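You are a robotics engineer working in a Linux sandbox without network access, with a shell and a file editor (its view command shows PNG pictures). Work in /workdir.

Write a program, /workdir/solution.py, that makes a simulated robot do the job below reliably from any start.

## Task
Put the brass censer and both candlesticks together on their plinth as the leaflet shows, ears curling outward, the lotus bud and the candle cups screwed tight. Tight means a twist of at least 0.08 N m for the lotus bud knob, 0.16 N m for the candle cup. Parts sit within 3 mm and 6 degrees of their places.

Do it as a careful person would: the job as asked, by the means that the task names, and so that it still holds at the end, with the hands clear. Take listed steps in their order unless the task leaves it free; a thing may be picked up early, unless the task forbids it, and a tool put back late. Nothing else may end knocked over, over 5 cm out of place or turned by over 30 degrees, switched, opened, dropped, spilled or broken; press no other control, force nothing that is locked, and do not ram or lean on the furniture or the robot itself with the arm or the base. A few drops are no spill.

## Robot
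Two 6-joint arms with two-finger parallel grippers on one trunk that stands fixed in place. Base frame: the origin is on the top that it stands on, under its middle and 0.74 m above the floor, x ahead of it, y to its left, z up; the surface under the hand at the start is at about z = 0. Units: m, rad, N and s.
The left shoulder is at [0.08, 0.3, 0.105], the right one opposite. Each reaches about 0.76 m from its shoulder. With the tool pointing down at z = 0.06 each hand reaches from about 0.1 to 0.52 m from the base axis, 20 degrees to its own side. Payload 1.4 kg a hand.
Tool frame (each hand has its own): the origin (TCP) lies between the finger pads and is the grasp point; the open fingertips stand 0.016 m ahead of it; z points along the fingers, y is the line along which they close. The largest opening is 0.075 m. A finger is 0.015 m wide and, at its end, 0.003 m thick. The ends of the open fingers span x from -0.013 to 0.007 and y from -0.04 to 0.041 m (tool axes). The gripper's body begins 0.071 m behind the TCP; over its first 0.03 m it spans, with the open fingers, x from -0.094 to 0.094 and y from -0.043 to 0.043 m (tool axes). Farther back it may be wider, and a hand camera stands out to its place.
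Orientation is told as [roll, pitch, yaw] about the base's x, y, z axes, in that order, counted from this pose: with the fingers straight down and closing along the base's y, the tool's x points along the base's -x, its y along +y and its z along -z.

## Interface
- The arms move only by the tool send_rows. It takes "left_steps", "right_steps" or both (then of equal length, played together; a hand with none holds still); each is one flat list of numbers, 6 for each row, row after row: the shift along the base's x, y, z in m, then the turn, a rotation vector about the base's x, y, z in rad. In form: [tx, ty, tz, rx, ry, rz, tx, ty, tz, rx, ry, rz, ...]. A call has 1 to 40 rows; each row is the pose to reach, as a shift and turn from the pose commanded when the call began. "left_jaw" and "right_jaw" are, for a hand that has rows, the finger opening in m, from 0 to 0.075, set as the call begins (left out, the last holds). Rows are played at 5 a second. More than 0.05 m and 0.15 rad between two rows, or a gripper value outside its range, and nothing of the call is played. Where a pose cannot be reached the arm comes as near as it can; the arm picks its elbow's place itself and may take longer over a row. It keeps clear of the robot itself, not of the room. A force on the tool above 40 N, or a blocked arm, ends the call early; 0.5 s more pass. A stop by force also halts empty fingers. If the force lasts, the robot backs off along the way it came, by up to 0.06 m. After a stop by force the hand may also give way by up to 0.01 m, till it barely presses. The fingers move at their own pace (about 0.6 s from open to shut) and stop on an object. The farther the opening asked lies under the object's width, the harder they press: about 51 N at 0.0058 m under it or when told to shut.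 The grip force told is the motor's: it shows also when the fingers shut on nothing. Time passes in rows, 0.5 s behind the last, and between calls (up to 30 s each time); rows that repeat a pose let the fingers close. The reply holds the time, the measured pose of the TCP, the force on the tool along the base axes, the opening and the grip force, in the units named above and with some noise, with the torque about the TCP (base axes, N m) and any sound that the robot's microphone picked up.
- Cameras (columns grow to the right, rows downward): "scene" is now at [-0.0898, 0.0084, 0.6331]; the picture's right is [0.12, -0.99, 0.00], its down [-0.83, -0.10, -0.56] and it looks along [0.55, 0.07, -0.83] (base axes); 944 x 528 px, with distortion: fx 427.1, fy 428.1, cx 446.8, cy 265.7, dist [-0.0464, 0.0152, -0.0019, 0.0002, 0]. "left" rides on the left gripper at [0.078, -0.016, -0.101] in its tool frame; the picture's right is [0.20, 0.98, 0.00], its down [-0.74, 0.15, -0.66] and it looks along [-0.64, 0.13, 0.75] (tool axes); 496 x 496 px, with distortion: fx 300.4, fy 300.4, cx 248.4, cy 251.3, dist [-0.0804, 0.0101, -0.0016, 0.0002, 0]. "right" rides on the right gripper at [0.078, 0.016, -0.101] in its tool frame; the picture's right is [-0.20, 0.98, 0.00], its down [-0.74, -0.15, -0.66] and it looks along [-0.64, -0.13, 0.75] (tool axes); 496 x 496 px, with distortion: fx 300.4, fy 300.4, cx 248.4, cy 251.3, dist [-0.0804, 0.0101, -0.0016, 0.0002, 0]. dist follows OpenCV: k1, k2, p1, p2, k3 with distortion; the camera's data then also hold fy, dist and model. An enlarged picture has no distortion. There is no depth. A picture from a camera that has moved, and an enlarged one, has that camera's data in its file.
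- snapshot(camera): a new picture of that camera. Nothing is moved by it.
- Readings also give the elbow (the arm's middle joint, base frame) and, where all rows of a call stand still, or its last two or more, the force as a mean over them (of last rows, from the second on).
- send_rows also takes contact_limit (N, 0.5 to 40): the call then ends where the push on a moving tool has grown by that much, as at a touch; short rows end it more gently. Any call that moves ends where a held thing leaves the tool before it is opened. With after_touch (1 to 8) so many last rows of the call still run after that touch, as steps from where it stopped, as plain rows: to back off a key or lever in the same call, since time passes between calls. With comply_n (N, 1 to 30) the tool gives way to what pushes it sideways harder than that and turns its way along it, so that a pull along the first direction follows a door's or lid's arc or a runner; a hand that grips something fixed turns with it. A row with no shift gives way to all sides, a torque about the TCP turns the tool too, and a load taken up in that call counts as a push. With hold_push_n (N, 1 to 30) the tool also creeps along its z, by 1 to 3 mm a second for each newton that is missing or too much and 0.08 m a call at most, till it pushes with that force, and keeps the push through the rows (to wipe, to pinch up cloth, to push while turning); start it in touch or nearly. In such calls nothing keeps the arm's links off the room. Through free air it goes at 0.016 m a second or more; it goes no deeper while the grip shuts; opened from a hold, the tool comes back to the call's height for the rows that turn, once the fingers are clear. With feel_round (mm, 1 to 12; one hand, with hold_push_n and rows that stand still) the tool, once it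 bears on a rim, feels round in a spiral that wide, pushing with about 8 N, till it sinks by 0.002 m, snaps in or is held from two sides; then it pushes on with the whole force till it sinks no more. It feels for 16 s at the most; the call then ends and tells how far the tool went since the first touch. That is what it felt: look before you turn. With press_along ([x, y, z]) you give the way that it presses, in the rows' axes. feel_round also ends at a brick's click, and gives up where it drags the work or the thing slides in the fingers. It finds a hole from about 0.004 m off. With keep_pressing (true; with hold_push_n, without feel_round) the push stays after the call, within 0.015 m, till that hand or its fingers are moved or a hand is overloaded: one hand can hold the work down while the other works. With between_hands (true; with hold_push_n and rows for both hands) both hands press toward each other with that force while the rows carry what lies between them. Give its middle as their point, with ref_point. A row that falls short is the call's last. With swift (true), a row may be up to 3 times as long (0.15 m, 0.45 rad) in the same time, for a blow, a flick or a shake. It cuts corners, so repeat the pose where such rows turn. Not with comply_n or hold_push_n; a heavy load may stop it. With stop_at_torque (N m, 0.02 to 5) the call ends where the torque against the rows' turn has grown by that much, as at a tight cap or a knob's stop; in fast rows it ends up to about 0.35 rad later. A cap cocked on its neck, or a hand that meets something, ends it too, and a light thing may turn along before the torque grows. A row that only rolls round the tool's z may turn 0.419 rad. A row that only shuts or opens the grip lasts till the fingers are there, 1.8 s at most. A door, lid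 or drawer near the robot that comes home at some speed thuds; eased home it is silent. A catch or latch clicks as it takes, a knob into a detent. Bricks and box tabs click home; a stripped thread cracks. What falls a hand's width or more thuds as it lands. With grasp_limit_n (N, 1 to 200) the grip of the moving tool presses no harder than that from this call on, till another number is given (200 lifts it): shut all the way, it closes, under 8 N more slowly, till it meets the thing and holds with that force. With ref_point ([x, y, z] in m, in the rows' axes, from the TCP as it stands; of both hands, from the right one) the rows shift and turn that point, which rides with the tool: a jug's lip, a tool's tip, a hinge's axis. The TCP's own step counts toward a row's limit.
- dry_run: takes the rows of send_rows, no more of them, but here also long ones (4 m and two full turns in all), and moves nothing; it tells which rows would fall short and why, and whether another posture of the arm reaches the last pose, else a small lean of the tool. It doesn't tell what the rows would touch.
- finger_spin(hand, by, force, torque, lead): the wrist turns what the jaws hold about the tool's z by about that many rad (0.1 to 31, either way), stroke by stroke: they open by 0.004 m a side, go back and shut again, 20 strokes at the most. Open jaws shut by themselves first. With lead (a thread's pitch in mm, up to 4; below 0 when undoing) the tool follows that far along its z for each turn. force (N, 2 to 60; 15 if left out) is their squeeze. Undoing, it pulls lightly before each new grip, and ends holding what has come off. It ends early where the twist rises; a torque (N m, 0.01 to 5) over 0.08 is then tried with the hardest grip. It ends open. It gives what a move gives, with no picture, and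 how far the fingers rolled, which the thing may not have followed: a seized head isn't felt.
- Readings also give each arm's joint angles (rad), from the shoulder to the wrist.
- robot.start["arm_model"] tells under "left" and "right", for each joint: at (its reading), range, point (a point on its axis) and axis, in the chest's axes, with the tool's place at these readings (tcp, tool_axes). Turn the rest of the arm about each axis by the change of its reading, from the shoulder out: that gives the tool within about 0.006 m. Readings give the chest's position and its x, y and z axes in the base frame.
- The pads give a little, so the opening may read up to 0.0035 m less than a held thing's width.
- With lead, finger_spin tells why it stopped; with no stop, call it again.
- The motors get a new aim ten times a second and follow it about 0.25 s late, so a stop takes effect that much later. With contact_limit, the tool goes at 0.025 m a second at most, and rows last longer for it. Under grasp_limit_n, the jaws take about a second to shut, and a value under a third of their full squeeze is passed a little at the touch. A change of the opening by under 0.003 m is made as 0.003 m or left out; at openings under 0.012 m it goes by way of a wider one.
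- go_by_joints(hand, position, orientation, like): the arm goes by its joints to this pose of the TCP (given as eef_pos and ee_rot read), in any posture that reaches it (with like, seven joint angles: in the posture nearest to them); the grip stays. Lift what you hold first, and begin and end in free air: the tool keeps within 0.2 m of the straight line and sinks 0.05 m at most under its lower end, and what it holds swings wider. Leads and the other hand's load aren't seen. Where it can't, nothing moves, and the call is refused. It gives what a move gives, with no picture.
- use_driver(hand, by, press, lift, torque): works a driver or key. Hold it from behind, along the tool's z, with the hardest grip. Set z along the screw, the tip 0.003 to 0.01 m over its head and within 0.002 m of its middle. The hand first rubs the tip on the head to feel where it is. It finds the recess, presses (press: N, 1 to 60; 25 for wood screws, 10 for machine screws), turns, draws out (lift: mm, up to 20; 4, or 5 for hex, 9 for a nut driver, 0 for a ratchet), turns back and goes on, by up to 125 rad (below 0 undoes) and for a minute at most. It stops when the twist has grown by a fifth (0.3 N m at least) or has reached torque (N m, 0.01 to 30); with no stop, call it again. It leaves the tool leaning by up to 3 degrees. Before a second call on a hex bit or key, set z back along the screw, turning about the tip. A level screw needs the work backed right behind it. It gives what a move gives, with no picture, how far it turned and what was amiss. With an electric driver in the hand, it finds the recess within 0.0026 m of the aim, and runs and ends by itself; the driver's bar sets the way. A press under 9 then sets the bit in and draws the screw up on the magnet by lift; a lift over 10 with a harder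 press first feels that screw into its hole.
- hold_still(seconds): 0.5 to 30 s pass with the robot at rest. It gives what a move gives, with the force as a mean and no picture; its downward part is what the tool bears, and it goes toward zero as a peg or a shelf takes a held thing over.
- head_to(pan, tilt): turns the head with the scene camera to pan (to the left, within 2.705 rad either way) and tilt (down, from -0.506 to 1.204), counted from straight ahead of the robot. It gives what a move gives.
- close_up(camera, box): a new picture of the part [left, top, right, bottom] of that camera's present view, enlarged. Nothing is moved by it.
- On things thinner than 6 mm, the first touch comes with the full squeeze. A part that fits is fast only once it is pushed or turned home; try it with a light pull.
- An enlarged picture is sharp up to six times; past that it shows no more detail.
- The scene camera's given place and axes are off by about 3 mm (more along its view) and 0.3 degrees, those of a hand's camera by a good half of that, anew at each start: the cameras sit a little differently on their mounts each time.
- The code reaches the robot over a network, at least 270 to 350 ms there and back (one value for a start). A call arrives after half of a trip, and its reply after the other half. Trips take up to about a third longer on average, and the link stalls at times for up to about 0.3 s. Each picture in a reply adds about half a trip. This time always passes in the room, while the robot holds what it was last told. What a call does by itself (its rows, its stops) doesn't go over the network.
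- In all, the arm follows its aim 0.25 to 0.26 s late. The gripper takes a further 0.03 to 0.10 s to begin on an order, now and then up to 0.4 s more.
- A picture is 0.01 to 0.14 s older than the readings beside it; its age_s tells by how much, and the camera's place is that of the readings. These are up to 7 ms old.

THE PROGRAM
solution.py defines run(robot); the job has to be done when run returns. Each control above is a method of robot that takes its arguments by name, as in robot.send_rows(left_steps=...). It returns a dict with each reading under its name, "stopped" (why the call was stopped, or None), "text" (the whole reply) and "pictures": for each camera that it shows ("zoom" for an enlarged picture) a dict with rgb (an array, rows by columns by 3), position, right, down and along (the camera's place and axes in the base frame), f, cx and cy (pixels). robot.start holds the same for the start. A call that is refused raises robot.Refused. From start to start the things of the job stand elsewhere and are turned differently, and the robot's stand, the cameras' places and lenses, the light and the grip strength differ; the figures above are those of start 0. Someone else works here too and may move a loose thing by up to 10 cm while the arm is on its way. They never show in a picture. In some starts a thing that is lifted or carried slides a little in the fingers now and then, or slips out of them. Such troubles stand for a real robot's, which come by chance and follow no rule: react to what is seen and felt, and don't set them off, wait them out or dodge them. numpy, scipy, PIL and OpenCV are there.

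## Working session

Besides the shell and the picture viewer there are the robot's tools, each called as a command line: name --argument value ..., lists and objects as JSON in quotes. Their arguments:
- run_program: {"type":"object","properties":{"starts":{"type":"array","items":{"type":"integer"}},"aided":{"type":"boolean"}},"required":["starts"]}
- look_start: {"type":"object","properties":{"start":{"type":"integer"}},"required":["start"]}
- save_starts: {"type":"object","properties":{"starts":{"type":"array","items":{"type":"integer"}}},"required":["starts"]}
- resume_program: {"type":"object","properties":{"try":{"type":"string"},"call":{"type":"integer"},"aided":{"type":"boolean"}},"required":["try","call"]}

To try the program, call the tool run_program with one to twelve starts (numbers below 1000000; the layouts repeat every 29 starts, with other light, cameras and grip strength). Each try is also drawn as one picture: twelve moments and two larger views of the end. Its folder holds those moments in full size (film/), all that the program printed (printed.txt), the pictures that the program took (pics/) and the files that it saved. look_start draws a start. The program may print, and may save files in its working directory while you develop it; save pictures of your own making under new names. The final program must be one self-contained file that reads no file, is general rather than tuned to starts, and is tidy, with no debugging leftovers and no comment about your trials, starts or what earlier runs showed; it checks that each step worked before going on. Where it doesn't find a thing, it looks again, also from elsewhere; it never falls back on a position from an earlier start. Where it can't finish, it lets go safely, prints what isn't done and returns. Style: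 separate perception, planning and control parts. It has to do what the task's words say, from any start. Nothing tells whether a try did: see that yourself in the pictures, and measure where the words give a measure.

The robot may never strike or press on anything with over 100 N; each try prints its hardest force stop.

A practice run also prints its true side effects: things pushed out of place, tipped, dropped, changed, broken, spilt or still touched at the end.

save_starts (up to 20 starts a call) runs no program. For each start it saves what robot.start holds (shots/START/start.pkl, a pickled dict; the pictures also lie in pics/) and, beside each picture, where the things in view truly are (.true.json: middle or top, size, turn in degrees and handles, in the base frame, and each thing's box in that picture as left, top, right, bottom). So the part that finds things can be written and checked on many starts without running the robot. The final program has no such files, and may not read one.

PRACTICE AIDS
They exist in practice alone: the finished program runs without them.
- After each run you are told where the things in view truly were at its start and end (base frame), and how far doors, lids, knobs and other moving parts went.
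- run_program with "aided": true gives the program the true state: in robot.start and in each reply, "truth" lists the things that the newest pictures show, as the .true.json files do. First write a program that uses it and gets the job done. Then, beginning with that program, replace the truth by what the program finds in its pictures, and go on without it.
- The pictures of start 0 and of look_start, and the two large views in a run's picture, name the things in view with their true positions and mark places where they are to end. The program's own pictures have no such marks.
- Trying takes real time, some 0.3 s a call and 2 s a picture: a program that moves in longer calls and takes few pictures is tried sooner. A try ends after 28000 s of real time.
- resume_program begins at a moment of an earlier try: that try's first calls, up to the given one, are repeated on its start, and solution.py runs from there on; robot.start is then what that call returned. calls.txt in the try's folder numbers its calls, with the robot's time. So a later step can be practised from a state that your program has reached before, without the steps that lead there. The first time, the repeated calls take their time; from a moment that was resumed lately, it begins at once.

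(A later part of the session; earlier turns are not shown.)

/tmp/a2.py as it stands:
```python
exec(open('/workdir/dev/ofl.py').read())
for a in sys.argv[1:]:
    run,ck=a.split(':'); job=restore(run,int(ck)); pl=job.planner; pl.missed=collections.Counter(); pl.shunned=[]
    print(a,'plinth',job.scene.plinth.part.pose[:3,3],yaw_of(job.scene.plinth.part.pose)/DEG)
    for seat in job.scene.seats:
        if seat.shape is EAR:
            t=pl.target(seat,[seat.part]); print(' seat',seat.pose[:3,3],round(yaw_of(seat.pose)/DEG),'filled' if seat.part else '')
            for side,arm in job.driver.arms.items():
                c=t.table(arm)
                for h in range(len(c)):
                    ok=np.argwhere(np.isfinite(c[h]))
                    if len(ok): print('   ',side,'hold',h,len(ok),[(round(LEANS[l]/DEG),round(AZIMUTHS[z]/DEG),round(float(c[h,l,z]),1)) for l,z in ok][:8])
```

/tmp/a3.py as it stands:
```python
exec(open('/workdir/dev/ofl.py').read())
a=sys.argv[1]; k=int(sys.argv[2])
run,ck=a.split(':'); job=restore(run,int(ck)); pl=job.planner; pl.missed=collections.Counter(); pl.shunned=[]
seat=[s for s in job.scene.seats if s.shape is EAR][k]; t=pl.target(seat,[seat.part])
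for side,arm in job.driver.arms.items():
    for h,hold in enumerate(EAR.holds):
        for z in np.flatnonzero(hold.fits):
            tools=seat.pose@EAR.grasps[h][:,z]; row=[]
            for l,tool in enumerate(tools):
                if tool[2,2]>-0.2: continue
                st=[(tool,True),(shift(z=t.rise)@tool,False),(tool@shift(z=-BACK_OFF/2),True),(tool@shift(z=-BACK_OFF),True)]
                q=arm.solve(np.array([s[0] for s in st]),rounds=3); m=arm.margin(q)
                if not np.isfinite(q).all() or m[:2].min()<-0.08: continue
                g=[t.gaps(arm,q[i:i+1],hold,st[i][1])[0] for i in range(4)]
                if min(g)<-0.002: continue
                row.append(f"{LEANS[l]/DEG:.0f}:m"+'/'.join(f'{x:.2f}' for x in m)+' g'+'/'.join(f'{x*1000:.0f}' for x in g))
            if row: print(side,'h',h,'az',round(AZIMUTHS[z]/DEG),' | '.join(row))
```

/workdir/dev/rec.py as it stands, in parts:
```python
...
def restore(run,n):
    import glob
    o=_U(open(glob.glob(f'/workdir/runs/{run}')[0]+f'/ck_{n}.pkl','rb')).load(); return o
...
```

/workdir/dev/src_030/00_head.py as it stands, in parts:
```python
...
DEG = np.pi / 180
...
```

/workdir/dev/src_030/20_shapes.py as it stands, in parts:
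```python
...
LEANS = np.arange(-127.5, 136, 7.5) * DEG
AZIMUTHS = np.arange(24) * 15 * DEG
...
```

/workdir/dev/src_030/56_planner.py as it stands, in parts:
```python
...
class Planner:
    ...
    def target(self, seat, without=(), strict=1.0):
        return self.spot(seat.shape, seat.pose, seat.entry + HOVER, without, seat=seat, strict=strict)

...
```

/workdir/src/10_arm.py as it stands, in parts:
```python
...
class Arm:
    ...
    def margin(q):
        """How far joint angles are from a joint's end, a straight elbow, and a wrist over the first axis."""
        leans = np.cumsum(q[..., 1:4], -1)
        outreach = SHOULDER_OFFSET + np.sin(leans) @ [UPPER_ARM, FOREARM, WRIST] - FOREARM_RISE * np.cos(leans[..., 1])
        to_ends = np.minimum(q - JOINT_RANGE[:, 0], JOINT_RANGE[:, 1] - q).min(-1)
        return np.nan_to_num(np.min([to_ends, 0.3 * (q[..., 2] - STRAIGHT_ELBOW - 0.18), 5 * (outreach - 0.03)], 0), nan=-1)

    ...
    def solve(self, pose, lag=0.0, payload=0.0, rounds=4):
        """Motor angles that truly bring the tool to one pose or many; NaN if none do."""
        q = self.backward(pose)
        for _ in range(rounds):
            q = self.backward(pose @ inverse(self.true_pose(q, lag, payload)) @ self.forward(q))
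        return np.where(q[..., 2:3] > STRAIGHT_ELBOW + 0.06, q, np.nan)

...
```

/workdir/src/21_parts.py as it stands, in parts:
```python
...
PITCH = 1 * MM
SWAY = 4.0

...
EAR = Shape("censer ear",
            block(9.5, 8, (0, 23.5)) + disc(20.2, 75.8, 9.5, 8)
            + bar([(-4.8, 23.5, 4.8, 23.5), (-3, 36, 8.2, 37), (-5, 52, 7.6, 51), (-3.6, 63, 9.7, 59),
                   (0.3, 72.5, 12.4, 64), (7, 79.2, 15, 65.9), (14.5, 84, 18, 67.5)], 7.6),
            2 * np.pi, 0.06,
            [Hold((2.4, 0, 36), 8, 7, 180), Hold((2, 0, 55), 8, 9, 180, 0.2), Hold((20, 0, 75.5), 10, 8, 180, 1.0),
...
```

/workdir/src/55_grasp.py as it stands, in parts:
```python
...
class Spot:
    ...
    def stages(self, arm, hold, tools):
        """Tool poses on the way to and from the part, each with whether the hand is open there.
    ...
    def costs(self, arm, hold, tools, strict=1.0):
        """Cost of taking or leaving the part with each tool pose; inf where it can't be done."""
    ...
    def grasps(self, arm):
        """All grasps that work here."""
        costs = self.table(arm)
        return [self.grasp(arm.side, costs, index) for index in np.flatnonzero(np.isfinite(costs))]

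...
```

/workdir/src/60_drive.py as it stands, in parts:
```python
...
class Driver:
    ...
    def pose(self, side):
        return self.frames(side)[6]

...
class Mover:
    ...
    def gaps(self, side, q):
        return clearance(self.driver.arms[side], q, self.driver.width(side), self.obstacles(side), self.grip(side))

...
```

```bash
cd /workdir && cat src/70_look.py
```

```text
# =============================================================================
# Control: keeping an eye on things
# =============================================================================

class Lookout:
    """Takes pictures and keeps the scene up to date from them.

    puzzles are where brass was seen but no part made out. unseen weighs the places to be searched.
    """

    TOUR = ((0.35, 0.41, 0.23, -0.55, 0.75, -0.3), (0.41, 0.36, 0.24, -0.75, 0.63, 0.65),
            (0.3, 0.33, 0.22, -0.44, 0.78, -0.35), (0.35, 0.29, 0.25, -0.91, 0.78, -0.35),
            (0.36, 0.27, 0.21, -0.48, 0.36, -0.27), (0.37, 0.25, 0.26, -0.35, 0.49, 0.53),
            (0.3, 0.16, 0.22, -0.9, 0.55, 0.24), (0.24, 0.08, 0.21, -0.54, 0.68, -0.71),
            (0.26, 0.06, 0.23, -0.09, 0.73, 0.16), (0.4, 0.02, 0.21, -0.44, 0.52, 0.18),
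            (0.42, 0.13, 0.26, 0.23, 0.6, -0.38), (0.36, 0.17, 0.21, 0.1, 0.48, 0.24))
    HEAD_TOUR = (0.4, 0.75), (-0.4, 0.75), (0, 0.6), (0, 0.95)
    HEAD_SEARCH = (0, 1.05), (0.9, 1.0), (-0.9, 1.0)
    LOOKS = 18
    PLACES = np.array([place for place in level_grid((-0.01, 0.64), (-0.81, 0.82), 0.03, 0.03).reshape(-1, 3)
                       if 0.1 < np.hypot(place[0] - 0.06, abs(place[1]) - 0.3) < 0.6 and norm(place) > 0.1])

    def __init__(self, driver, scene, mover, rng):
        self.driver, self.scene, self.mover, self.rng = driver, scene, mover, rng
        self.puzzles, self.unseen = [], np.ones(len(self.PLACES))

    def blockers(self, without=()):
        bodies = self.scene.things() + self.mover.bodies("left") + self.mover.bodies("right")
        return [body for body in bodies if body not in without]

    # --- Getting to know the robot and the table

    def survey(self):
        """Calibrates the arms and cameras, and finds all things."""
        views = self.calibrate()
        leaflet = find_leaflet(self.driver.rig.landmarks, self.rng)
        self.scene.fixtures += [leaflet] if leaflet else []
        self.search()
        if not self.scene.plinth.part:
            raise Trouble("the plinth is nowhere to be seen")
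        self.level(views)
        self.measure_plinth(self.scene.plinth.part)
        self.scene.note_table()

    def calibrate(self):
        """Takes overlapping pictures with all cameras and adjusts the rig to them; returns the views."""
        driver, views = self.driver, []
        for side, arm in driver.arms.items():
            place = driver.pose(side)[:2, 3]
            driver.swing(side, [arm.backward(tool_pose([*place, *way[:1]], 0, way[1])) for way in ((0.165, 0.15), (0.23, 0.6))])
            driver.relax(side)
            self.mover.travel(side, parked(arm))
        views += [driver.turn_head(*direction) for direction in self.HEAD_TOUR]
        views.append(driver.close_up("scene", np.array([[0.55, 0.25, 0.1], [0.55, -0.25, 0.1]]), 0.05))
        for side, arm in driver.arms.items():
            for x, y, z, heading, tilt, roll in self.TOUR:
                tool = tool_pose([x, y * arm.sign, z], heading * arm.sign, tilt) @ turn(2, roll * arm.sign)
                self.mover.travel(side, arm.backward(tool))
                views.append(driver.snapshot(side))
            self.mover.travel(side, parked(arm))
        fitting = driver.rig.calibrate(views)
        log("cal", fitting)  #D
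        if np.median(fitting) < 15:
            raise Trouble("the pictures show too little to calibrate the arms")
        return views

    def level(self, views):
        """Lays the calibrated frame's z = 0 on the table, as the standing parts show it from several sides."""
        points, spreads, masks = [], [], [past_fingers(view) for view in views]
        for part in [part for part in self.scene.loose if lean_of(part.pose) < DEG]:
            seeing = [view for view, mask in zip(views, masks) if view.inside(pixels := view.pixels(part.box)).all()
                      and mask[tuple(pixels.astype(int).T[::-1])].all()]
            seeing = [views[0]] + sorted(seeing, key=lambda view: -view.scale_at(part.middle))[:4]
            probe = Body(part.shape, part.pose, spread(4, 4, 5, 0.3, 0.3, 3))
            fit_bodies([probe], seeing, self.scene.things([part]), reach=6 * MM)
            if probe.support > SURE - 0.1:
                points.append(probe.pose[:3, 3])
                spreads.append(np.hypot(probe.doubt[2, 2] ** 0.5, 0.4 * MM))
        change = table_plane(np.reshape(points, (-1, 3)), np.array(spreads))
        log("level", mm(difference(change, np.eye(4))), "rest", (apply(change, np.reshape(points, (-1, 3)))[:, 2] / MM).round(1), (np.array(spreads) / MM).round(1))  #D
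        self.driver.rig.move_frame(change)
        eye = self.driver.wide_view("scene").eye
        for body in self.scene.things():
            height, ray = body.pose[2, 3] * (lean_of(body.pose) > DEG), apply(change, body.pose[:3, 3]) - eye
            body.pose = make_pose(body.pose[:3, :3], eye + ray * (height - eye[2]) / ray[2])

    def measure_plinth(self, plinth):
        self.face(plinth.middle, 150)
        views = [self.driver.close_up("scene", apply(plinth.pose, [[x, 0, PLINTH_TOP]]), 0.085) for x in (-0.125, 0, 0.125)]
        plinth.pose, plinth.doubt = standing(*plinth.pose[:2, 3], 0, yaw_of(plinth.pose)), spread(5, 5, 0.15, 0.03, 0.03, 2)
        self.fit([plinth], [view for view in views if view], [self.scene.plinth.part], 9 * MM, "plinth")
        plinth.pose = standing(*plinth.pose[:2, 3], 0, yaw_of(plinth.pose))

    # --- Finding things

    def search(self):
        """Looks until all is found: from the head, and then with an arm posed to show what was hidden."""
        boards = [body for body in self.scene.fixtures if body.shape.look == "paper"]
        self.unseen[:] = ~hidden(self.driver.wide_view("scene").eye, self.PLACES, boards)
        for side in SIDES:
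            self.mover.park(side)
        for attempt in range(self.LOOKS):
            if self.scene.plinth.part and not self.scene.missing():
                break
            if attempt < len(self.HEAD_SEARCH):
                self.scan(self.driver.turn_head(*self.HEAD_SEARCH[attempt]))
            elif attempt == len(self.HEAD_SEARCH):
                self.check_seats()
            else:
                with contextlib.suppress(Trouble):
                    self.look_from_elsewhere()

    def look_from_elsewhere(self):
        """Poses an arm to show the places least seen so far, and looks at them."""
        driver, lookouts = self.driver, []
        for side, arm in driver.arms.items():
            weights = self.unseen * (self.PLACES[:, 1] * arm.sign > -0.05) * (self.unseen > 0.02 * self.unseen.max())
            if (own := np.flatnonzero(weights)).size:
                lookouts.append((*best_lookout(arm, driver.wide_view(side), driver.rig.mounts[side], driver.wide_view("scene").eye,
                                               self.PLACES[own], weights[own], self.scene, self.rng), side, own))
        _, posture, shown, side, own = max(lookouts, key=lambda lookout: lookout[0])
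        log("  lookout", side, round(_, 1), "of", self.unseen.sum().round(1), np.average(self.PLACES[own], 0, shown + 1e-9).round(2))  #D
        self.unseen[own] -= 0.4 * shown
        self.mover.park(OTHER[side])
        self.mover.travel(side, posture, WIDE_OPEN)
        self.review(side, np.average(self.PLACES[own], 0, shown + 1e-9), 200)

    def review(self, side, point, border=130):
        """Looks around a point from the head and from a hand. Returns whether anything has changed."""
        view = self.face(point, border) or self.driver.snapshot("scene")
        return self.scan(view) | self.scan(self.driver.snapshot(side))

    def scan(self, view):
        """Forgets the parts that a wide view shows to be gone, and notes new ones. Returns whether there were any."""
        scene = self.scene
        if not scene.plinth.part:
            scene.plinth.part = find_plinth(view, self.blockers())
        before = [part for part in scene.things() if part.shape.holds]
        shares = dict(zip(before, brass_shown(view, before, self.blockers(before))))
        log("  scan", view.camera, [(p.shape.name[-4:], round(float(a), 2), round(float(b), 2), round(float(c), 2)) for p, (a, b, c) in shares.items() if a > 0.3 and b < 0.75])  #D
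        keep("scan", view, bodies=[(b.shape.name, b.pose) for b in scene.things()], qs=dict(self.driver.q))  #D
        for part, (shown, _, bare) in shares.items():
            if shown > 0.35 and bare > 0.5 and self.is_gone(part, view):
                scene.forget(part)
        if scene.missing():
            self.unseen[well_seen(view, self.PLACES, self.blockers(scene.things()))] *= 0.15
            self.unseen[well_seen(view, self.PLACES, self.blockers())] *= 0.3
        tried = [] if scene.missing() else list(self.puzzles)
        while blobs := [(place, radius) for place, radius in brass_blobs(view, self.blockers())
                        if all(norm(place - other) > 0.012 for other in tried)]:
            tried.append(blobs[0][0])
            part = self.examine(view.camera, *blobs[0])
            if not part:
                self.note_puzzle(blobs[0][0])
                continue
            scene.loose.append(part)
            if scene.shortage(part.shape) < 0:
                twins = [twin for twin in scene.loose if twin.shape is part.shape]
                unseen = [twin for twin in twins if twin in shares and shares[twin][0] <= 0.35]
                for twin in unseen or [min(twins, key=lambda twin: twin.support)]:
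                    scene.forget(twin)
        return set(before) != {part for part in scene.things() if part.shape.holds}

    def is_gone(self, part, view):
        """Whether a closer look bears out that there is bare ground where a part stood."""
        if view.camera != "scene" and not well_seen(view, part.middle[None], [])[0]:
            return False
        zoom = self.driver.close_up(view.camera, part.box)
        return zoom is not None and brass_shown(zoom, [part], self.blockers([part]))[0][2] > 0.45

    def note_puzzle(self, place):
        self.puzzles.append(place)
        self.unseen[norm(self.PLACES - place) < 0.04] += 3 / sum(norm(place - other) < 0.02 for other in self.puzzles)

    def examine(self, camera, place, radius):
        """The part that a patch of brass is: standing as usual, or else a missing one that has fallen."""
        view, known, plinth = self.driver.close_up(camera, place[None], radius + 0.035), self.blockers(), self.scene.plinth.part
        if view is None:
            return None
        part = identify(view, place, radius, [(shape, rest) for shape in PARTS for rest in usual_rests(shape)], known)
        if not part and self.scene.table is not None:
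            on_plinth = plinth.shape.distance(apply(inverse(plinth.pose), place[None]))[0] < 0.01
            part = identify(view, place, radius, [(shape, shift(z=height) @ rest) for shape in self.scene.missing()
                                                  for rest in shape.rests for height in (0, PLINTH_TOP)[:1 + on_plinth]], known)
        log("  blob", camera, place.round(3), round(radius, 3), part and (part.shape.name, part.pose[:3, 3].round(4), round(part.support, 2), round(lean_of(part.pose) / DEG)))  #D
        keep("blob", view, place=place, radius=radius, bodies=[(b.shape.name, b.pose) for b in self.scene.things()], qs=dict(self.driver.q), post=[(part.shape.name, part.pose)] if part else [])  #D
        return part

    def check_plinth(self):
        """Finds the plinth anew; if it has been moved, all that is on it goes along."""
        known = self.scene.plinth.part
        found = find_plinth(self.face(known.middle, 150) or self.driver.snapshot("scene"), self.blockers([known]))
        if found:
            offset = inverse(known.pose) @ found.pose
            found.pose = found.pose @ turn(2, np.pi * (offset[0, 0] < 0))
            self.measure_plinth(found)
            if found.support > LIKELY and norm(difference(found.pose, known.pose) * [1, 1, 0, 0, 0, 0.15]) > 3 * MM:
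                self.scene.carry(self.scene.plinth, found.pose @ inverse(known.pose))

    def check_seats(self):
        """Looks whether missing parts are in or on their seats."""
        for seat in self.scene.seats if self.scene.table is not None else ():
            if not seat.part and seat.base.part and self.scene.shortage(seat.shape) > 0:
                heights = {0.0, seat.thread, min(seat.entry, 0.02)}
                parts = [Body(seat.shape, seat.raised(height), spread(3, 3, 1.5, 4, 4, 4)) for height in heights]
                views = self.zooms(np.concatenate([part.box for part in parts]))
                for part in parts:
                    self.fit([part], views, tag="seat")
                part = max(parts, key=lambda part: part.support)
                if part.support > SURE and brass_shown(views[0], [part], [])[0][1] > 0.7:
                    self.settle(seat, part)

    def settle(self, seat, part):
        """Notes a part as seated if it is, and else as loose."""
        self.scene.forget(part)
        self.scene.fill(seat if seat.base and seat.takes(part) else Seat(part.shape), part)

    # --- Measuring things

    def face(self, point, border=70):
        """Turns the head to a point unless that is well in view; returns the new view, if any."""
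        view = self.driver.wide_view("scene")
        if view.inside(view.pixels(point), border):
            return None
        way = point - view.eye
        return self.driver.turn_head(np.arctan2(way[1], way[0]), min(1.2, np.arctan2(-way[2], norm(way[:2]))))

    def zooms(self, points, border=0.009):
        """Enlarged pictures of points, from the head and from each hand that has them before its camera."""
        middle = points.mean(0)
        self.face(middle)
        cameras = [side for side in SIDES if norm(self.driver.pose(side)[:3, 3] - middle) < 0.6]
        views = [self.driver.close_up(camera, points, border) for camera in ["scene", *cameras]]
        return [view for view in views if view]

    def watch(self, seat, part, side, tools):
        """Poses the idle arm to show a part at its seat from the side, clear of the other at all its tool poses."""
        driver, idle, arm = self.driver, OTHER[side], self.driver.arms[side]
        busy = [robot_bodies(side, arm.frames(q, arm.true_links), driver.width(side))
                for q in [*arm.solve(np.array(tools)), driver.q[side]] if np.isfinite(q).all()]
        guide, members = self.guide(seat)
        posture = best_watch(driver.arms[idle], driver.wide_view(idle), driver.rig.mounts[idle], driver.width(idle),
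                             [part, guide], self.scene.things([seat.part, *members]),
                             apply(tools[0], driver.rig.mounts[side][:3, 3]), busy, self.scene.floor(), self.rng)
        log("  watch", idle, None if posture is None else (driver.arms[idle].forward(posture)[:3, 3] - seat.pose[:3, 3]).round(2))  #D
        if posture is not None:
            with contextlib.suppress(Trouble):
                self.mover.travel(idle, posture)

    def fit(self, bodies, views, without=(), reach=4 * MM, tag=""):
        prior = [(b.shape if b.shape.name == "stack" else b.shape.name, b.pose, b.doubt) for b in bodies]  #D
        fitted = fit_bodies(bodies, views, self.blockers([*bodies, *without]), reach)
        log_fit(self, tag, bodies, views, fitted, prior, without, reach)  #D
        return fitted

    def locate(self, part):
        """Measures a loose part, and with it the hand that is about to take it."""
        upright = lean_of(part.pose) < 1.5 * DEG and abs(part.pose[2, 3]) < 3 * MM
        tilt = 0.2 if upright else 2 if part.shape is EAR else 5
        views, known, fits = self.zooms(part.box), copy.copy(part), []
        for yaw in (0, -7, 7, -14, 14, -21, 21) + (180, 173, 187) * len(post_under(part)):
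            part.pose = spun(known, yaw * DEG)
            part.doubt = spread(3, 3, 0.5 if upright else 1.2, tilt, tilt, 4)
            fitted = self.fit([part], views, reach=9 * MM, tag="locate")
            fits.append((part.support + 0.02 * (not yaw), part.pose, fitted))
            if part.support > SURE + 0.1 or (upright and not part.shape.period):
                break
        part.support, part.pose, views = max(fits, key=lambda fit: fit[0])
        if part.support < LIKELY:
            self.scene.forget(part)
            raise Trouble(f"the {part.shape.name} is not where it was")
        self.driver.adopt(views)
        if norm(difference(part.pose, known.pose)[3:]) > 60 * DEG:
            raise Trouble(f"the {part.shape.name} stands the other way round")

    def guide(self, seat):
        """What a seat is on, as one body with its origin at the seat's mouth, and the parts that this is made of."""
        on_plinth = seat.base is self.scene.plinth
        parts = [seat.base.part] if on_plinth else [p for p in self.scene.stack(seat.base) if p is not seat.part]
        guide = merged(parts, seat.raised(seat.entry))
        guide.doubt = spread(0.6, 0.6, 0.15, 0.03, 0.03, 0.15) if on_plinth else spread(1, 1, 0.2, 0.1, 0.1, 1)
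        return guide, parts

    def around(self, seat):
        """Points around the mouth of a seat; on the plinth they take in an end of it."""
        length, width = {STAND: (0.175, 0.05), FOOT: (0.05, 0.05)}.get(seat.shape, (0.03, 0.03))
        return apply(seat.raised(seat.entry - 0.02), [(x, y, 0) for x in (-length, length) for y in (-width, width)])

    def sight_grip(self, seat, border):
        """Finds the gripped part in new pictures: as before, unless they clearly show it to have slid or swung."""
        grip = self.scene.grip
        part, tool = grip.part, self.driver.pose(grip.side)
        part.pose = tool @ grip.pose
        views = self.zooms(np.r_[part.box, self.around(seat)] if seat else part.box, border)
        self.mover.check(grip.side)
        guide, members = self.guide(seat) if seat else (None, [])
        cover = Cover(part.shape, views, self.blockers([part]))

        def sight(body):
            bodies = [body] + ([copy.copy(guide)] if seat else [])
            return Sighting(bodies, self.fit(bodies, views, [part] + members, tag="grip"), cover, part.pose)

        first = sight(as_before(grip, tool))
        if first.sure:
            return first, False
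        best = max(map(sight, as_slid(grip, tool, cover)), key=lambda sighting: sighting.merit * sighting.clear)
        slid = best.clear and best.merit > first.merit + 0.1 * first.outline + 2
        log("   doubt", [(round(s.outline), round(float(s.brass), 2), round(float(s.astray), 2)) for s in (first, best)], slid, round(best.moved / MM, 1))  #D
        return (best if slid else first), slid

    def measure_grip(self, seat=None):
        """Measures how the gripped part sits in the hand, and with it the seat that it is near.

        Away from a seat, pictures that show nothing clear leave it as it was.
        """
        grip = self.scene.grip
        for border in 0.009, 0.035, 0.009:
            sighting, slid = self.sight_grip(seat, border)
            near = sighting.moved < 5 * MM
            if sighting.clear or (seat and sighting.possible):
                self.driver.adopt(sighting.views)
                grip.part.pose = sighting.part.pose
                grip.pose = inverse(self.driver.pose(grip.side)) @ grip.part.pose
                self.driver.load_point[grip.side] = apply(grip.pose, grip.part.shape.centre)
                if slid or sighting.outline > grip.anchored_by:
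                    grip.anchor, grip.anchored_by = (grip.pose, sighting.outline) if near else (None, 0)
                for guide in sighting.guides:
                    self.note_guide(seat, guide)
            if sighting.possible and near:
                return
        if seat and not sighting.possible:
            raise Trouble(f"the {grip.part.shape.name} cannot be made out in the hand")

    def block_hangs(self, grip):
        """Whether the tenon of a lifted ear is seen to be still in wood."""
        tenon = Body(TENON, self.driver.pose(grip.side) @ grip.pose)
        hands = [body for body in self.blockers() if body.shape.look == "robot"]
        shares = np.array([brass_shown(view, [tenon], hands)[0] for view in self.zooms(tenon.box)])
        log("  tenon", shares.round(2).tolist())  #D
        return shares[:, 0] @ shares[:, 2] > 0.6 * max(shares[:, 0].sum(), 0.3)

    def sight_offered(self, side):
        """The gripped part as the other hand sees it."""
        part = self.scene.grip.part
        probe = Body(part.shape, part.pose, spread(1.5, 1.5, 1.5, 0.5, 0.5, 0.5))
        view = self.driver.close_up(side, part.box, 0.009)
        views = self.fit([probe], [view] if view else [], [part], 6 * MM, "offered")
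        if probe.support < LIKELY:
            raise Trouble(f"the {side} hand does not see the {part.shape.name}")
        self.driver.adopt(views)
        return probe

    def note_guide(self, seat, guide):
        """Shifts and turns what a seat is on to where it was seen."""
        if guide.support < LIKELY - 0.15:
            raise Trouble(f"the {seat.base.shape.name} is not where it was")
        mouth = seat.raised(seat.entry)
        self.scene.carry(seat.base, standing(*guide.pose[:2, 3], mouth[2, 3], yaw_of(guide.pose)) @ inverse(mouth))

    def inspect(self, seat):
        """Measures how a part sits in its seat: as it should, unless another pose fits the pictures clearly better."""
        part = seat.part
        guide, members = self.guide(seat)
        views = self.zooms(np.r_[part.box, self.around(seat)])
        tilt = 0.2 if seat.base is self.scene.plinth else 1.0
        tries = []
        for doubt in spread(1, 1, 1.5 if seat.twist else 0.3, tilt, tilt, 2), spread(2, 2, 2, 2, 2, 3):
            bodies = [Body(part.shape, part.pose, doubt), copy.copy(guide)]
            tries.append((bodies, self.fit(bodies, views, [part] + members, tag="inspect")))
        (probe, guide), views = max(tries, key=lambda fit: fit[0][0].support + 0.04 * (fit is tries[0]))
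        if probe.support < LIKELY + 0.03:
            self.scene.forget(part)
            raise Trouble(f"the {part.shape.name} is not seen in its seat")
        self.note_guide(seat, guide)
        self.driver.adopt(views)
        part.pose = probe.pose
        log("  SEAT", part.shape.name, (np.array(seat.error(part)) / [MM, MM, DEG]).round(1), round(lean_of(part.pose) / DEG, 1))  #D
        self.settle(seat, part)
        if not seat.part:
            raise Trouble(f"the {part.shape.name} does not sit right")
```

```bash
cd /workdir && for r in 030_start83 030_start78 030_start69 030_start72; do grep -E "CHECKPOINT|MOVE censer ear" runs/$r/log.txt | grep -B1 -m1 "MOVE censer ear" | cut -c1-100; done
```

```text
[502 910s] CHECKPOINT 502 
[502 910s] MOVE censer ear [ 0.193 -0.464  0.005] right 0 23 1.2 (True, array([ 0.254, -0.157,  0.09
[538 982s] CHECKPOINT 538 
[538 982s] MOVE censer ear [0.301 0.019 0.005] right 0 45 1.7 (True, array([0.285, 0.209, 0.095]))
[487 847s] CHECKPOINT 487 
[487 847s] MOVE censer ear [ 0.114 -0.443  0.005] right 0 15 1.3 (True, array([ 0.253, -0.154,  0.09
[589 993s] CHECKPOINT 589 
[589 993s] MOVE censer ear [ 0.166 -0.155  0.005] left 0 23 1.4 (True, array([0.2  , 0.151, 0.095]))
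```

```bash
cd /workdir && export OMP_NUM_THREADS=1; time python3 /tmp/a2.py 030_start83:502 030_start78:538 030_start69:487 030_start72:589 2>&1 | cut -c1-220
```

```text
030_start83:502 plinth [ 0.2508 -0.2102  0.    ] 87.32613655921217
 seat [ 0.2539 -0.1574  0.095 ] 88 
    left hold 0 5 [(30, 180, 0.7), (38, 180, 0.7), (45, 180, 0.7), (52, 180, 0.7), (60, 180, 1.3)]
    left hold 1 6 [(30, 180, 1.2), (38, 180, 1.3), (45, 180, 1.4), (52, 180, 1.6), (60, 180, 1.8), (68, 180, 2.0)]
    left hold 2 7 [(30, 180, 2.3), (38, 180, 2.2), (45, 180, 2.6), (52, 180, 3.3), (60, 180, 4.3), (68, 180, 5.6), (75, 180, 7.1)]
    right hold 0 4 [(0, 0, 1.0), (7, 0, 0.8), (15, 0, 0.8), (22, 0, 0.7)]
    right hold 1 4 [(7, 0, 1.1), (15, 0, 1.1), (22, 0, 1.2), (30, 0, 1.4)]
    right hold 2 6 [(15, 0, 3.0), (22, 0, 3.8), (30, 0, 4.8), (38, 0, 6.0), (45, 0, 7.4), (52, 0, 9.0)]
    right hold 3 5 [(-75, 90, 5.3), (-52, 90, 4.4), (-45, 90, 4.0), (-38, 90, 4.3), (75, 270, 5.0)]
    right hold 4 1 [(-75, 90, 5.5)]
 seat [ 0.2493 -0.2623  0.095 ] -92 
    left hold 2 1 [(60, 0, 11.3)]
    right hold 0 3 [(-7, 0, 1.5), (0, 0, 3.1), (22, 180, 3.1)]
030_start78:538 plinth [0.287  0.2624 0.    ] 88.09205021982876
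 seat [0.2892 0.3136 0.095 ] 88 
    left hold 0 5 [(-7, 0, 1.3), (0, 0, 1.2), (7, 0, 1.1), (15, 0, 1.1), (22, 0, 1.2)]
    left hold 1 3 [(0, 0, 1.6), (7, 0, 1.5), (15, 0, 1.8)]
 seat [0.2853 0.2087 0.095 ] -92 
    left hold 0 5 [(-7, 0, 1.2), (0, 0, 1.1), (7, 0, 1.0), (15, 0, 0.9), (22, 0, 1.0)]
    left hold 1 5 [(0, 0, 1.4), (7, 0, 1.3), (15, 0, 1.2), (22, 0, 1.3), (30, 0, 1.7)]
    left hold 2 5 [(15, 0, 3.3), (22, 0, 3.9), (30, 0, 4.9), (38, 0, 6.5), (45, 0, 9.8)]
    left hold 3 1 [(75, 90, 3.9)]
    right hold 0 3 [(45, 180, 0.8), (52, 180, 0.8), (60, 180, 1.5)]
    right hold 1 4 [(45, 180, 1.5), (52, 180, 1.7), (60, 180, 1.9), (68, 180, 2.0)]
    right hold 2 5 [(45, 180, 2.8), (52, 180, 3.4), (60, 180, 4.3), (68, 180, 5.6), (75, 180, 7.1)]
030_start69:487 plinth [ 0.2501 -0.2066  0.    ] 85.12026686307924
 seat [ 0.244  -0.2588  0.095 ] -95 
    left hold 2 1 [(60, 0, 11.6)]
    right hold 0 5 [(-7, 0, 1.6), (0, 0, 1.3), (7, 0, 3.1), (22, 180, 1.3), (30, 180, 1.4)]
    right hold 1 2 [(15, 180, 1.5), (22, 180, 3.4)]
 seat [ 0.2527 -0.1542  0.095 ] 85 
    left hold 0 5 [(30, 180, 0.8), (38, 180, 0.7), (45, 180, 0.7), (52, 180, 0.8), (60, 180, 2.2)]
    left hold 1 6 [(30, 180, 1.5), (38, 180, 1.3), (45, 180, 1.4), (52, 180, 1.6), (60, 180, 1.8), (68, 180, 2.0)]
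    left hold 2 7 [(30, 180, 2.1), (38, 180, 2.2), (45, 180, 2.6), (52, 180, 3.4), (60, 180, 4.3), (68, 180, 5.6), (75, 180, 7.1)]
    right hold 0 5 [(-7, 0, 1.2), (0, 0, 0.9), (7, 0, 0.7), (15, 0, 0.7), (22, 0, 0.8)]
    right hold 1 5 [(0, 0, 1.1), (7, 0, 1.0), (15, 0, 0.9), (22, 0, 0.9), (30, 0, 1.2)]
    right hold 2 7 [(7, 0, 2.5), (15, 0, 3.1), (22, 0, 3.6), (30, 0, 4.5), (38, 0, 5.7), (45, 0, 7.2), (52, 0, 8.9)]
    right hold 3 4 [(-45, 90, 4.9), (-38, 90, 3.8), (-30, 90, 4.4), (75, 270, 5.0)]
030_start72:589 plinth [0.1485 0.1427 0.    ] 7.013956270606753
 seat [0.1999 0.151  0.095 ] 8 
    left hold 0 5 [(-7, 0, 1.1), (0, 0, 0.9), (7, 0, 0.8), (15, 0, 0.8), (22, 0, 0.8)]
    left hold 1 5 [(0, 0, 1.1), (7, 0, 1.1), (15, 0, 1.2), (22, 0, 1.2), (30, 0, 1.5)]
    left hold 2 7 [(7, 0, 2.7), (15, 0, 3.1), (22, 0, 3.9), (30, 0, 4.9), (38, 0, 6.2), (45, 0, 7.8), (52, 0, 9.9)]
    left hold 3 3 [(-45, 90, 4.9), (-38, 90, 3.8), (-30, 90, 4.6)]
 seat [0.096  0.1364 0.095 ] -172 
real	0m8.577s
user	0m7.903s
sys	0m0.251s
```

```bash
cd /workdir && export OMP_NUM_THREADS=1; grep -E "MOVE censer ear|HANDOVER|TROUBLE|SEAT censer ear|SET DOWN" runs/030_start72/log.txt | cut -c1-160; python3 /tmp/a3.py 030_start72:589 1 | cut -c1-400
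```

```text
[293 451s] TROUBLE the left hand does not get at the censer lid this way
[299 455s] TROUBLE the left hand does not get at the censer lid this way
[380 562s] TROUBLE the lotus bud is not where it was
[589 993s] MOVE censer ear [ 0.166 -0.155  0.005] left 0 23 1.4 (True, array([0.2  , 0.151, 0.095]))
[686 1102s] TROUBLE the censer ear does not go into its seat
[717 1145s]   SEAT censer ear [1.9 0.3 2.1] 2.1
[717 1145s] MOVE censer ear [ 0.124 -0.17   0.005] right 1 15 1.2 (True, array([0.096, 0.136, 0.095]))
[734 1174s] HANDOVER 7.2 6 [0.285 0.009 0.243]
[749 1200s] HANDOVER 6.3 3 [ 0.256 -0.103  0.292]
[793 1270s]   SEAT censer ear [ 0.4 -0.1  2.6] 1.9
left h 0 az 0 7:m0.11/-0.01/0.03/-0.05 g0/0/4/12 | 15:m0.08/-0.04/-0.00/-0.08 g8/20/13/19
left h 0 az 180 7:m0.12/0.01/0.05/-0.03 g1/7/8/19 | 15:m0.10/-0.01/0.02/-0.06 g5/16/8/12
left h 1 az 0 7:m0.04/-0.07/-0.03/-0.11 g4/4/8/12
left h 1 az 180 -7:m0.05/-0.07/-0.03/-0.10 g1/6/6/16 | 0:m0.06/-0.05/-0.01/-0.09 g1/12/10/22 | 7:m0.06/-0.05/-0.02/-0.09 g5/19/17/27 | 15:m0.04/-0.07/-0.04/-0.12 g8/22/18/12
left h 3 az 90 0:m0.15/0.04/0.08/-0.00 g-1/19/-1/0 | 38:m0.31/0.31/0.25/0.19 g-1/13/0/11 | 45:m0.21/0.21/0.14/0.07 g-1/8/0/4
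left h 4 az 90 0:m0.11/-0.00/0.04/-0.04 g-1/22/-1/4 | 7:m0.20/0.08/0.12/0.04 g-1/22/-1/4 | 15:m0.27/0.17/0.19/0.12 g-1/22/-1/4 | 22:m0.35/0.25/0.27/0.19 g-1/22/-1/5 | 30:m0.42/0.33/0.34/0.26 g-0/22/0/8 | 38:m0.31/0.31/0.25/0.19 g-0/17/0/12 | 45:m0.21/0.21/0.14/0.07 g-1/10/2/9 | 52:m0.11/0.11/0.03/-0.04 g-1/6/-0/0
left h 5 az 90 0:m0.10/-0.01/0.02/-0.05 g-1/22/-1/6 | 7:m0.18/0.07/0.10/0.03 g-0/22/0/7 | 15:m0.26/0.15/0.18/0.10 g-1/23/-1/8 | 22:m0.34/0.24/0.26/0.18 g-1/23/0/8 | 30:m0.41/0.32/0.33/0.25 g0/23/-1/10 | 38:m0.31/0.31/0.25/0.19 g0/19/0/13 | 45:m0.20/0.20/0.13/0.06 g-1/11/2/10 | 52:m0.11/0.10/0.03/-0.05 g-1/8/0/2
left h 6 az 0 7:m0.19/0.08/0.11/0.04 g2/4/8/9 | 15:m0.16/0.05/0.08/0.00 g5/17/8/10 | 22:m0.11/-0.00/0.03/-0.06 g1/10/0/3
left h 7 az 90 -15:m0.08/-0.04/0.00/-0.08 g-1/12/4/4
right h 3 az 270 30:m0.30/0.25/0.29/0.28 g-1/4/-1/4 | 38:m0.36/0.32/0.35/0.35 g-1/4/0/12 | 45:m0.41/0.38/0.41/0.41 g-0/8/4/16 | 52:m0.47/0.43/0.47/0.47 g-1/13/6/19 | 60:m0.51/0.48/0.52/0.53 g-1/20/8/20 | 68:m0.56/0.53/0.57/0.58 g1/22/10/21 | 75:m0.60/0.58/0.59/0.54 g2/22/11/22
right h 4 az 270 22:m0.21/0.15/0.19/0.17 g-1/4/-1/4 | 30:m0.28/0.24/0.27/0.26 g-1/4/-1/8 | 38:m0.35/0.31/0.34/0.34 g0/4/0/12 | 45:m0.40/0.37/0.40/0.40 g-1/9/2/16 | 52:m0.46/0.42/0.46/0.46 g-0/16/4/19 | 60:m0.50/0.47/0.51/0.52 g-1/20/6/19 | 68:m0.55/0.52/0.56/0.57 g-1/22/7/20 | 75:m0.59/0.57/0.61/0.58 g-1/22/10/22
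right h 5 az 270 22:m0.20/0.14/0.19/0.16 g0/4/0/4 | 30:m0.28/0.23/0.27/0.26 g-1/4/-1/8 | 38:m0.34/0.30/0.34/0.33 g-1/4/1/12 | 45:m0.40/0.36/0.40/0.40 g-1/9/4/16 | 52:m0.45/0.42/0.45/0.46 g-1/16/5/19 | 60:m0.50/0.47/0.51/0.51 g-1/20/7/20 | 68:m0.55/0.52/0.56/0.57 g-1/23/10/21 | 75:m0.59/0.56/0.60/0.58 g-0/23/12/23
right h 7 az 270 38:m0.38/0.35/0.38/0.37 g-1/8/0/12 | 52:m0.48/0.46/0.49/0.49 g-1/15/6/18 | 60:m0.53/0.50/0.54/0.55 g0/14/7/20 | 68:m0.58/0.55/0.59/0.60 g0/14/7/17 | 75:m0.58/0.59/0.53/0.48 g-0/14/6/16
```

```bash
cd /workdir && export OMP_NUM_THREADS=1; cat > /tmp/a3.py <<'EOF'
exec(open('/workdir/dev/ofl.py').read())
a=sys.argv[1]; k=int(sys.argv[2]); HS=[int(x) for x in sys.argv[3:]] or range(len(EAR.holds))
run,ck=a.split(':'); job=restore(run,int(ck)); pl=job.planner; pl.missed=collections.Counter(); pl.shunned=[]
seat=[s for s in job.scene.seats if s.shape is EAR][k]; t=pl.target(seat,[seat.part])
for side,arm in job.driver.arms.items():
    for h in HS:
        hold=EAR.holds[h]
        for z in np.flatnonzero(hold.fits):
            tools=seat.pose@EAR.grasps[h][:,z]; row=[]
            for l,tool in enumerate(tools):
                if tool[2,2]>-0.2: continue
                st=t.stages(arm,hold,tool[None])
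                q=arm.solve(np.array([s[0][0] for s in st]),rounds=3); m=arm.margin(q)
                if not np.isfinite(q).all() or m[:-1].min()<-0.04: continue
                g=[t.gaps(arm,q[i:i+1],hold,st[i][1])[0] for i in range(len(st))]
                if min(g)<-0.002: continue
                c=t.costs(arm,hold,tool[None],0.2)[0]
                print(side,'h',h,'az',round(AZIMUTHS[z]/DEG),f"{LEANS[l]/DEG:.0f}: m "+'/'.join(f'{x:.3f}' for x in m)+' g '+'/'.join(f'{x*1000:.1f}' for x in g),round(c,1))
EOF
python3 /tmp/a3.py 030_start72:589 1 0 1 2| cut -c1-400; echo; python3 /tmp/a3.py 030_start83:502 1 0 1 2| cut -c1-400
```

```text
left h 0 az 0 7: m 0.107/0.060/0.049/0.059/0.107/0.039 g 0.1/5.1/10.7/4.2/0.1/19.8 inf
left h 0 az 0 15: m 0.077/0.045/0.033/0.047/0.077/0.010 g 8.5/12.8/20.3/18.7/9.9/18.9 3.1
left h 0 az 0 22: m 0.027/-0.008/-0.016/-0.001/0.027/-0.047 g 9.8/13.4/20.0/17.8/9.9/16.1 inf
left h 0 az 180 15: m 0.101/0.057/0.047/0.057/0.101/0.033 g 4.5/9.8/16.1/10.2/-0.8/17.8 inf
left h 1 az 0 7: m 0.043/0.015/-0.002/0.012/0.043/-0.014 g 4.2/10.7/14.2/7.5/4.2/23.4 inf
left h 1 az 0 15: m 0.012/-0.019/-0.033/-0.019/0.012/-0.051 g 10.4/20.5/26.2/23.1/18.4/22.9 inf
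left h 1 az 180 7: m 0.058/0.030/0.013/0.027/0.058/0.002 g 5.0/17.7/19.9/13.1/-1.3/26.6 inf
left h 1 az 180 15: m 0.037/0.007/-0.007/0.007/0.037/-0.024 g 8.5/18.8/22.4/20.2/7.4/25.4 inf

left h 2 az 0 60: m 0.199/0.221/0.152/0.169/0.199/0.240 g 6.2/10.6/21.5/18.0/5.1/12.8 10.2
left h 2 az 0 68: m 0.272/0.295/0.237/0.249/0.272/0.315 g -1.0/6.2/17.4/11.6/-0.5/8.2 inf
right h 0 az 0 -38: m 0.042/-0.001/-0.010/0.007/0.042/-0.047 g 2.3/8.5/1.0/-0.7/-0.7/10.6 inf
right h 0 az 0 -30: m 0.064/0.025/0.016/0.031/0.064/-0.015 g 0.7/7.3/9.3/1.0/-0.7/17.2 inf
right h 0 az 0 -22: m 0.078/0.045/0.035/0.049/0.078/0.011 g 5.9/7.4/16.5/8.5/-0.7/18.1 inf
right h 0 az 0 -15: m 0.084/0.057/0.047/0.058/0.084/0.031 g 9.8/7.5/21.1/16.3/-0.7/18.4 inf
right h 0 az 0 -7: m 0.080/0.059/0.050/0.059/0.080/0.038 g 9.8/8.3/21.0/18.0/8.3/19.0 1.5
right h 0 az 0 0: m 0.065/0.048/0.038/0.047/0.065/0.029 g 9.8/9.0/20.9/18.3/13.6/19.6 1.8
right h 0 az 0 7: m 0.037/0.020/0.012/0.020/0.037/0.003 g 9.8/10.8/20.9/18.6/11.7/20.5 3.7
right h 0 az 0 15: m -0.004/-0.025/-0.030/-0.024/-0.004/-0.042 g 9.8/12.3/20.8/18.9/11.7/21.9 inf
right h 0 az 180 15: m 0.094/0.070/0.068/0.069/0.094/0.052 g 5.3/8.5/18.9/11.5/-0.5/18.0 inf
right h 0 az 180 22: m 0.080/0.056/0.056/0.064/0.080/0.028 g 9.8/8.4/22.4/18.1/7.5/18.4 1.9
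right h 0 az 180 30: m 0.049/0.015/0.023/0.030/0.049/-0.019 g 9.8/7.4/22.6/18.0/9.9/18.7 3.7
right h 1 az 0 -22: m 0.009/-0.022/-0.033/-0.020/0.009/-0.055 g 9.8/18.6/26.6/19.0/4.3/28.4 inf
right h 1 az 0 -15: m 0.017/-0.008/-0.019/-0.009/0.017/-0.032 g 9.8/18.6/30.9/25.1/14.3/29.3 inf
right h 1 az 0 -7: m 0.014/-0.005/-0.015/-0.007/0.014/-0.023 g 9.8/18.9/31.3/25.0/18.0/30.1 inf
right h 1 az 0 0: m -0.001/-0.015/-0.027/-0.019/-0.001/-0.032 g 9.8/19.5/31.1/24.6/18.1/31.2 inf
right h 1 az 180 7: m 0.027/0.013/0.003/0.012/0.027/-0.005 g 6.3/18.7/20.6/15.6/-1.5/28.1 inf
right h 1 az 180 15: m 0.028/0.012/0.005/0.013/0.028/-0.009 g 9.8/18.9/26.0/21.0/7.7/27.0 inf
right h 1 az 180 22: m 0.013/-0.009/-0.011/-0.002/0.013/-0.035 g 9.8/16.9/27.6/25.8/17.1/26.6 inf
```

```bash
cd /workdir && export OMP_NUM_THREADS=1; sed -i 's/^SWAY = 4.0/SWAY = 5.0/' src/21_parts.py; (python3 dev/plan_ck.py 028_start54:549 028_start49 030_start83:502 030_start72:589 > /tmp/p1.txt 2>&1 &) ; python3 dev/plan_ck.py 030_start78:538 030_start69:487 030_start83 030_start72; sleep 5; cat /tmp/p1.txt
```

```text
030_start78:538 cup:r52/1[l120][l75] cup:l30/1[l105][l75] 15s
030_start69:487 cup:l45/1[r135][r75] cup:r23/4[r105][r75] 13s
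030_start83 bud:r60/3R bud:r52/2[r105][r75] cup:r38/1[l120][r75] cup:r38/3[r90][r75] 22s
030_start72 bud:r38/2R bud:r38/1[l105][l75] cup:l30/1[l135][l75] cup:l38/4[l105][l75] 26s
028_start54:549 cup:r38/1[r120][r75] cup:r38/3[r105][r75] 12s
028_start49 bud:r75/5[l105][l75] cup:r52/1[l120][l75] cup? 21s
030_start83:502 cup:l52/1[l120][r75] cup:r38/3[r90][r75] 13s
030_start72:589 cup:l30/1[l135][l75] cup:l38/4[l105][l75] 14s
```

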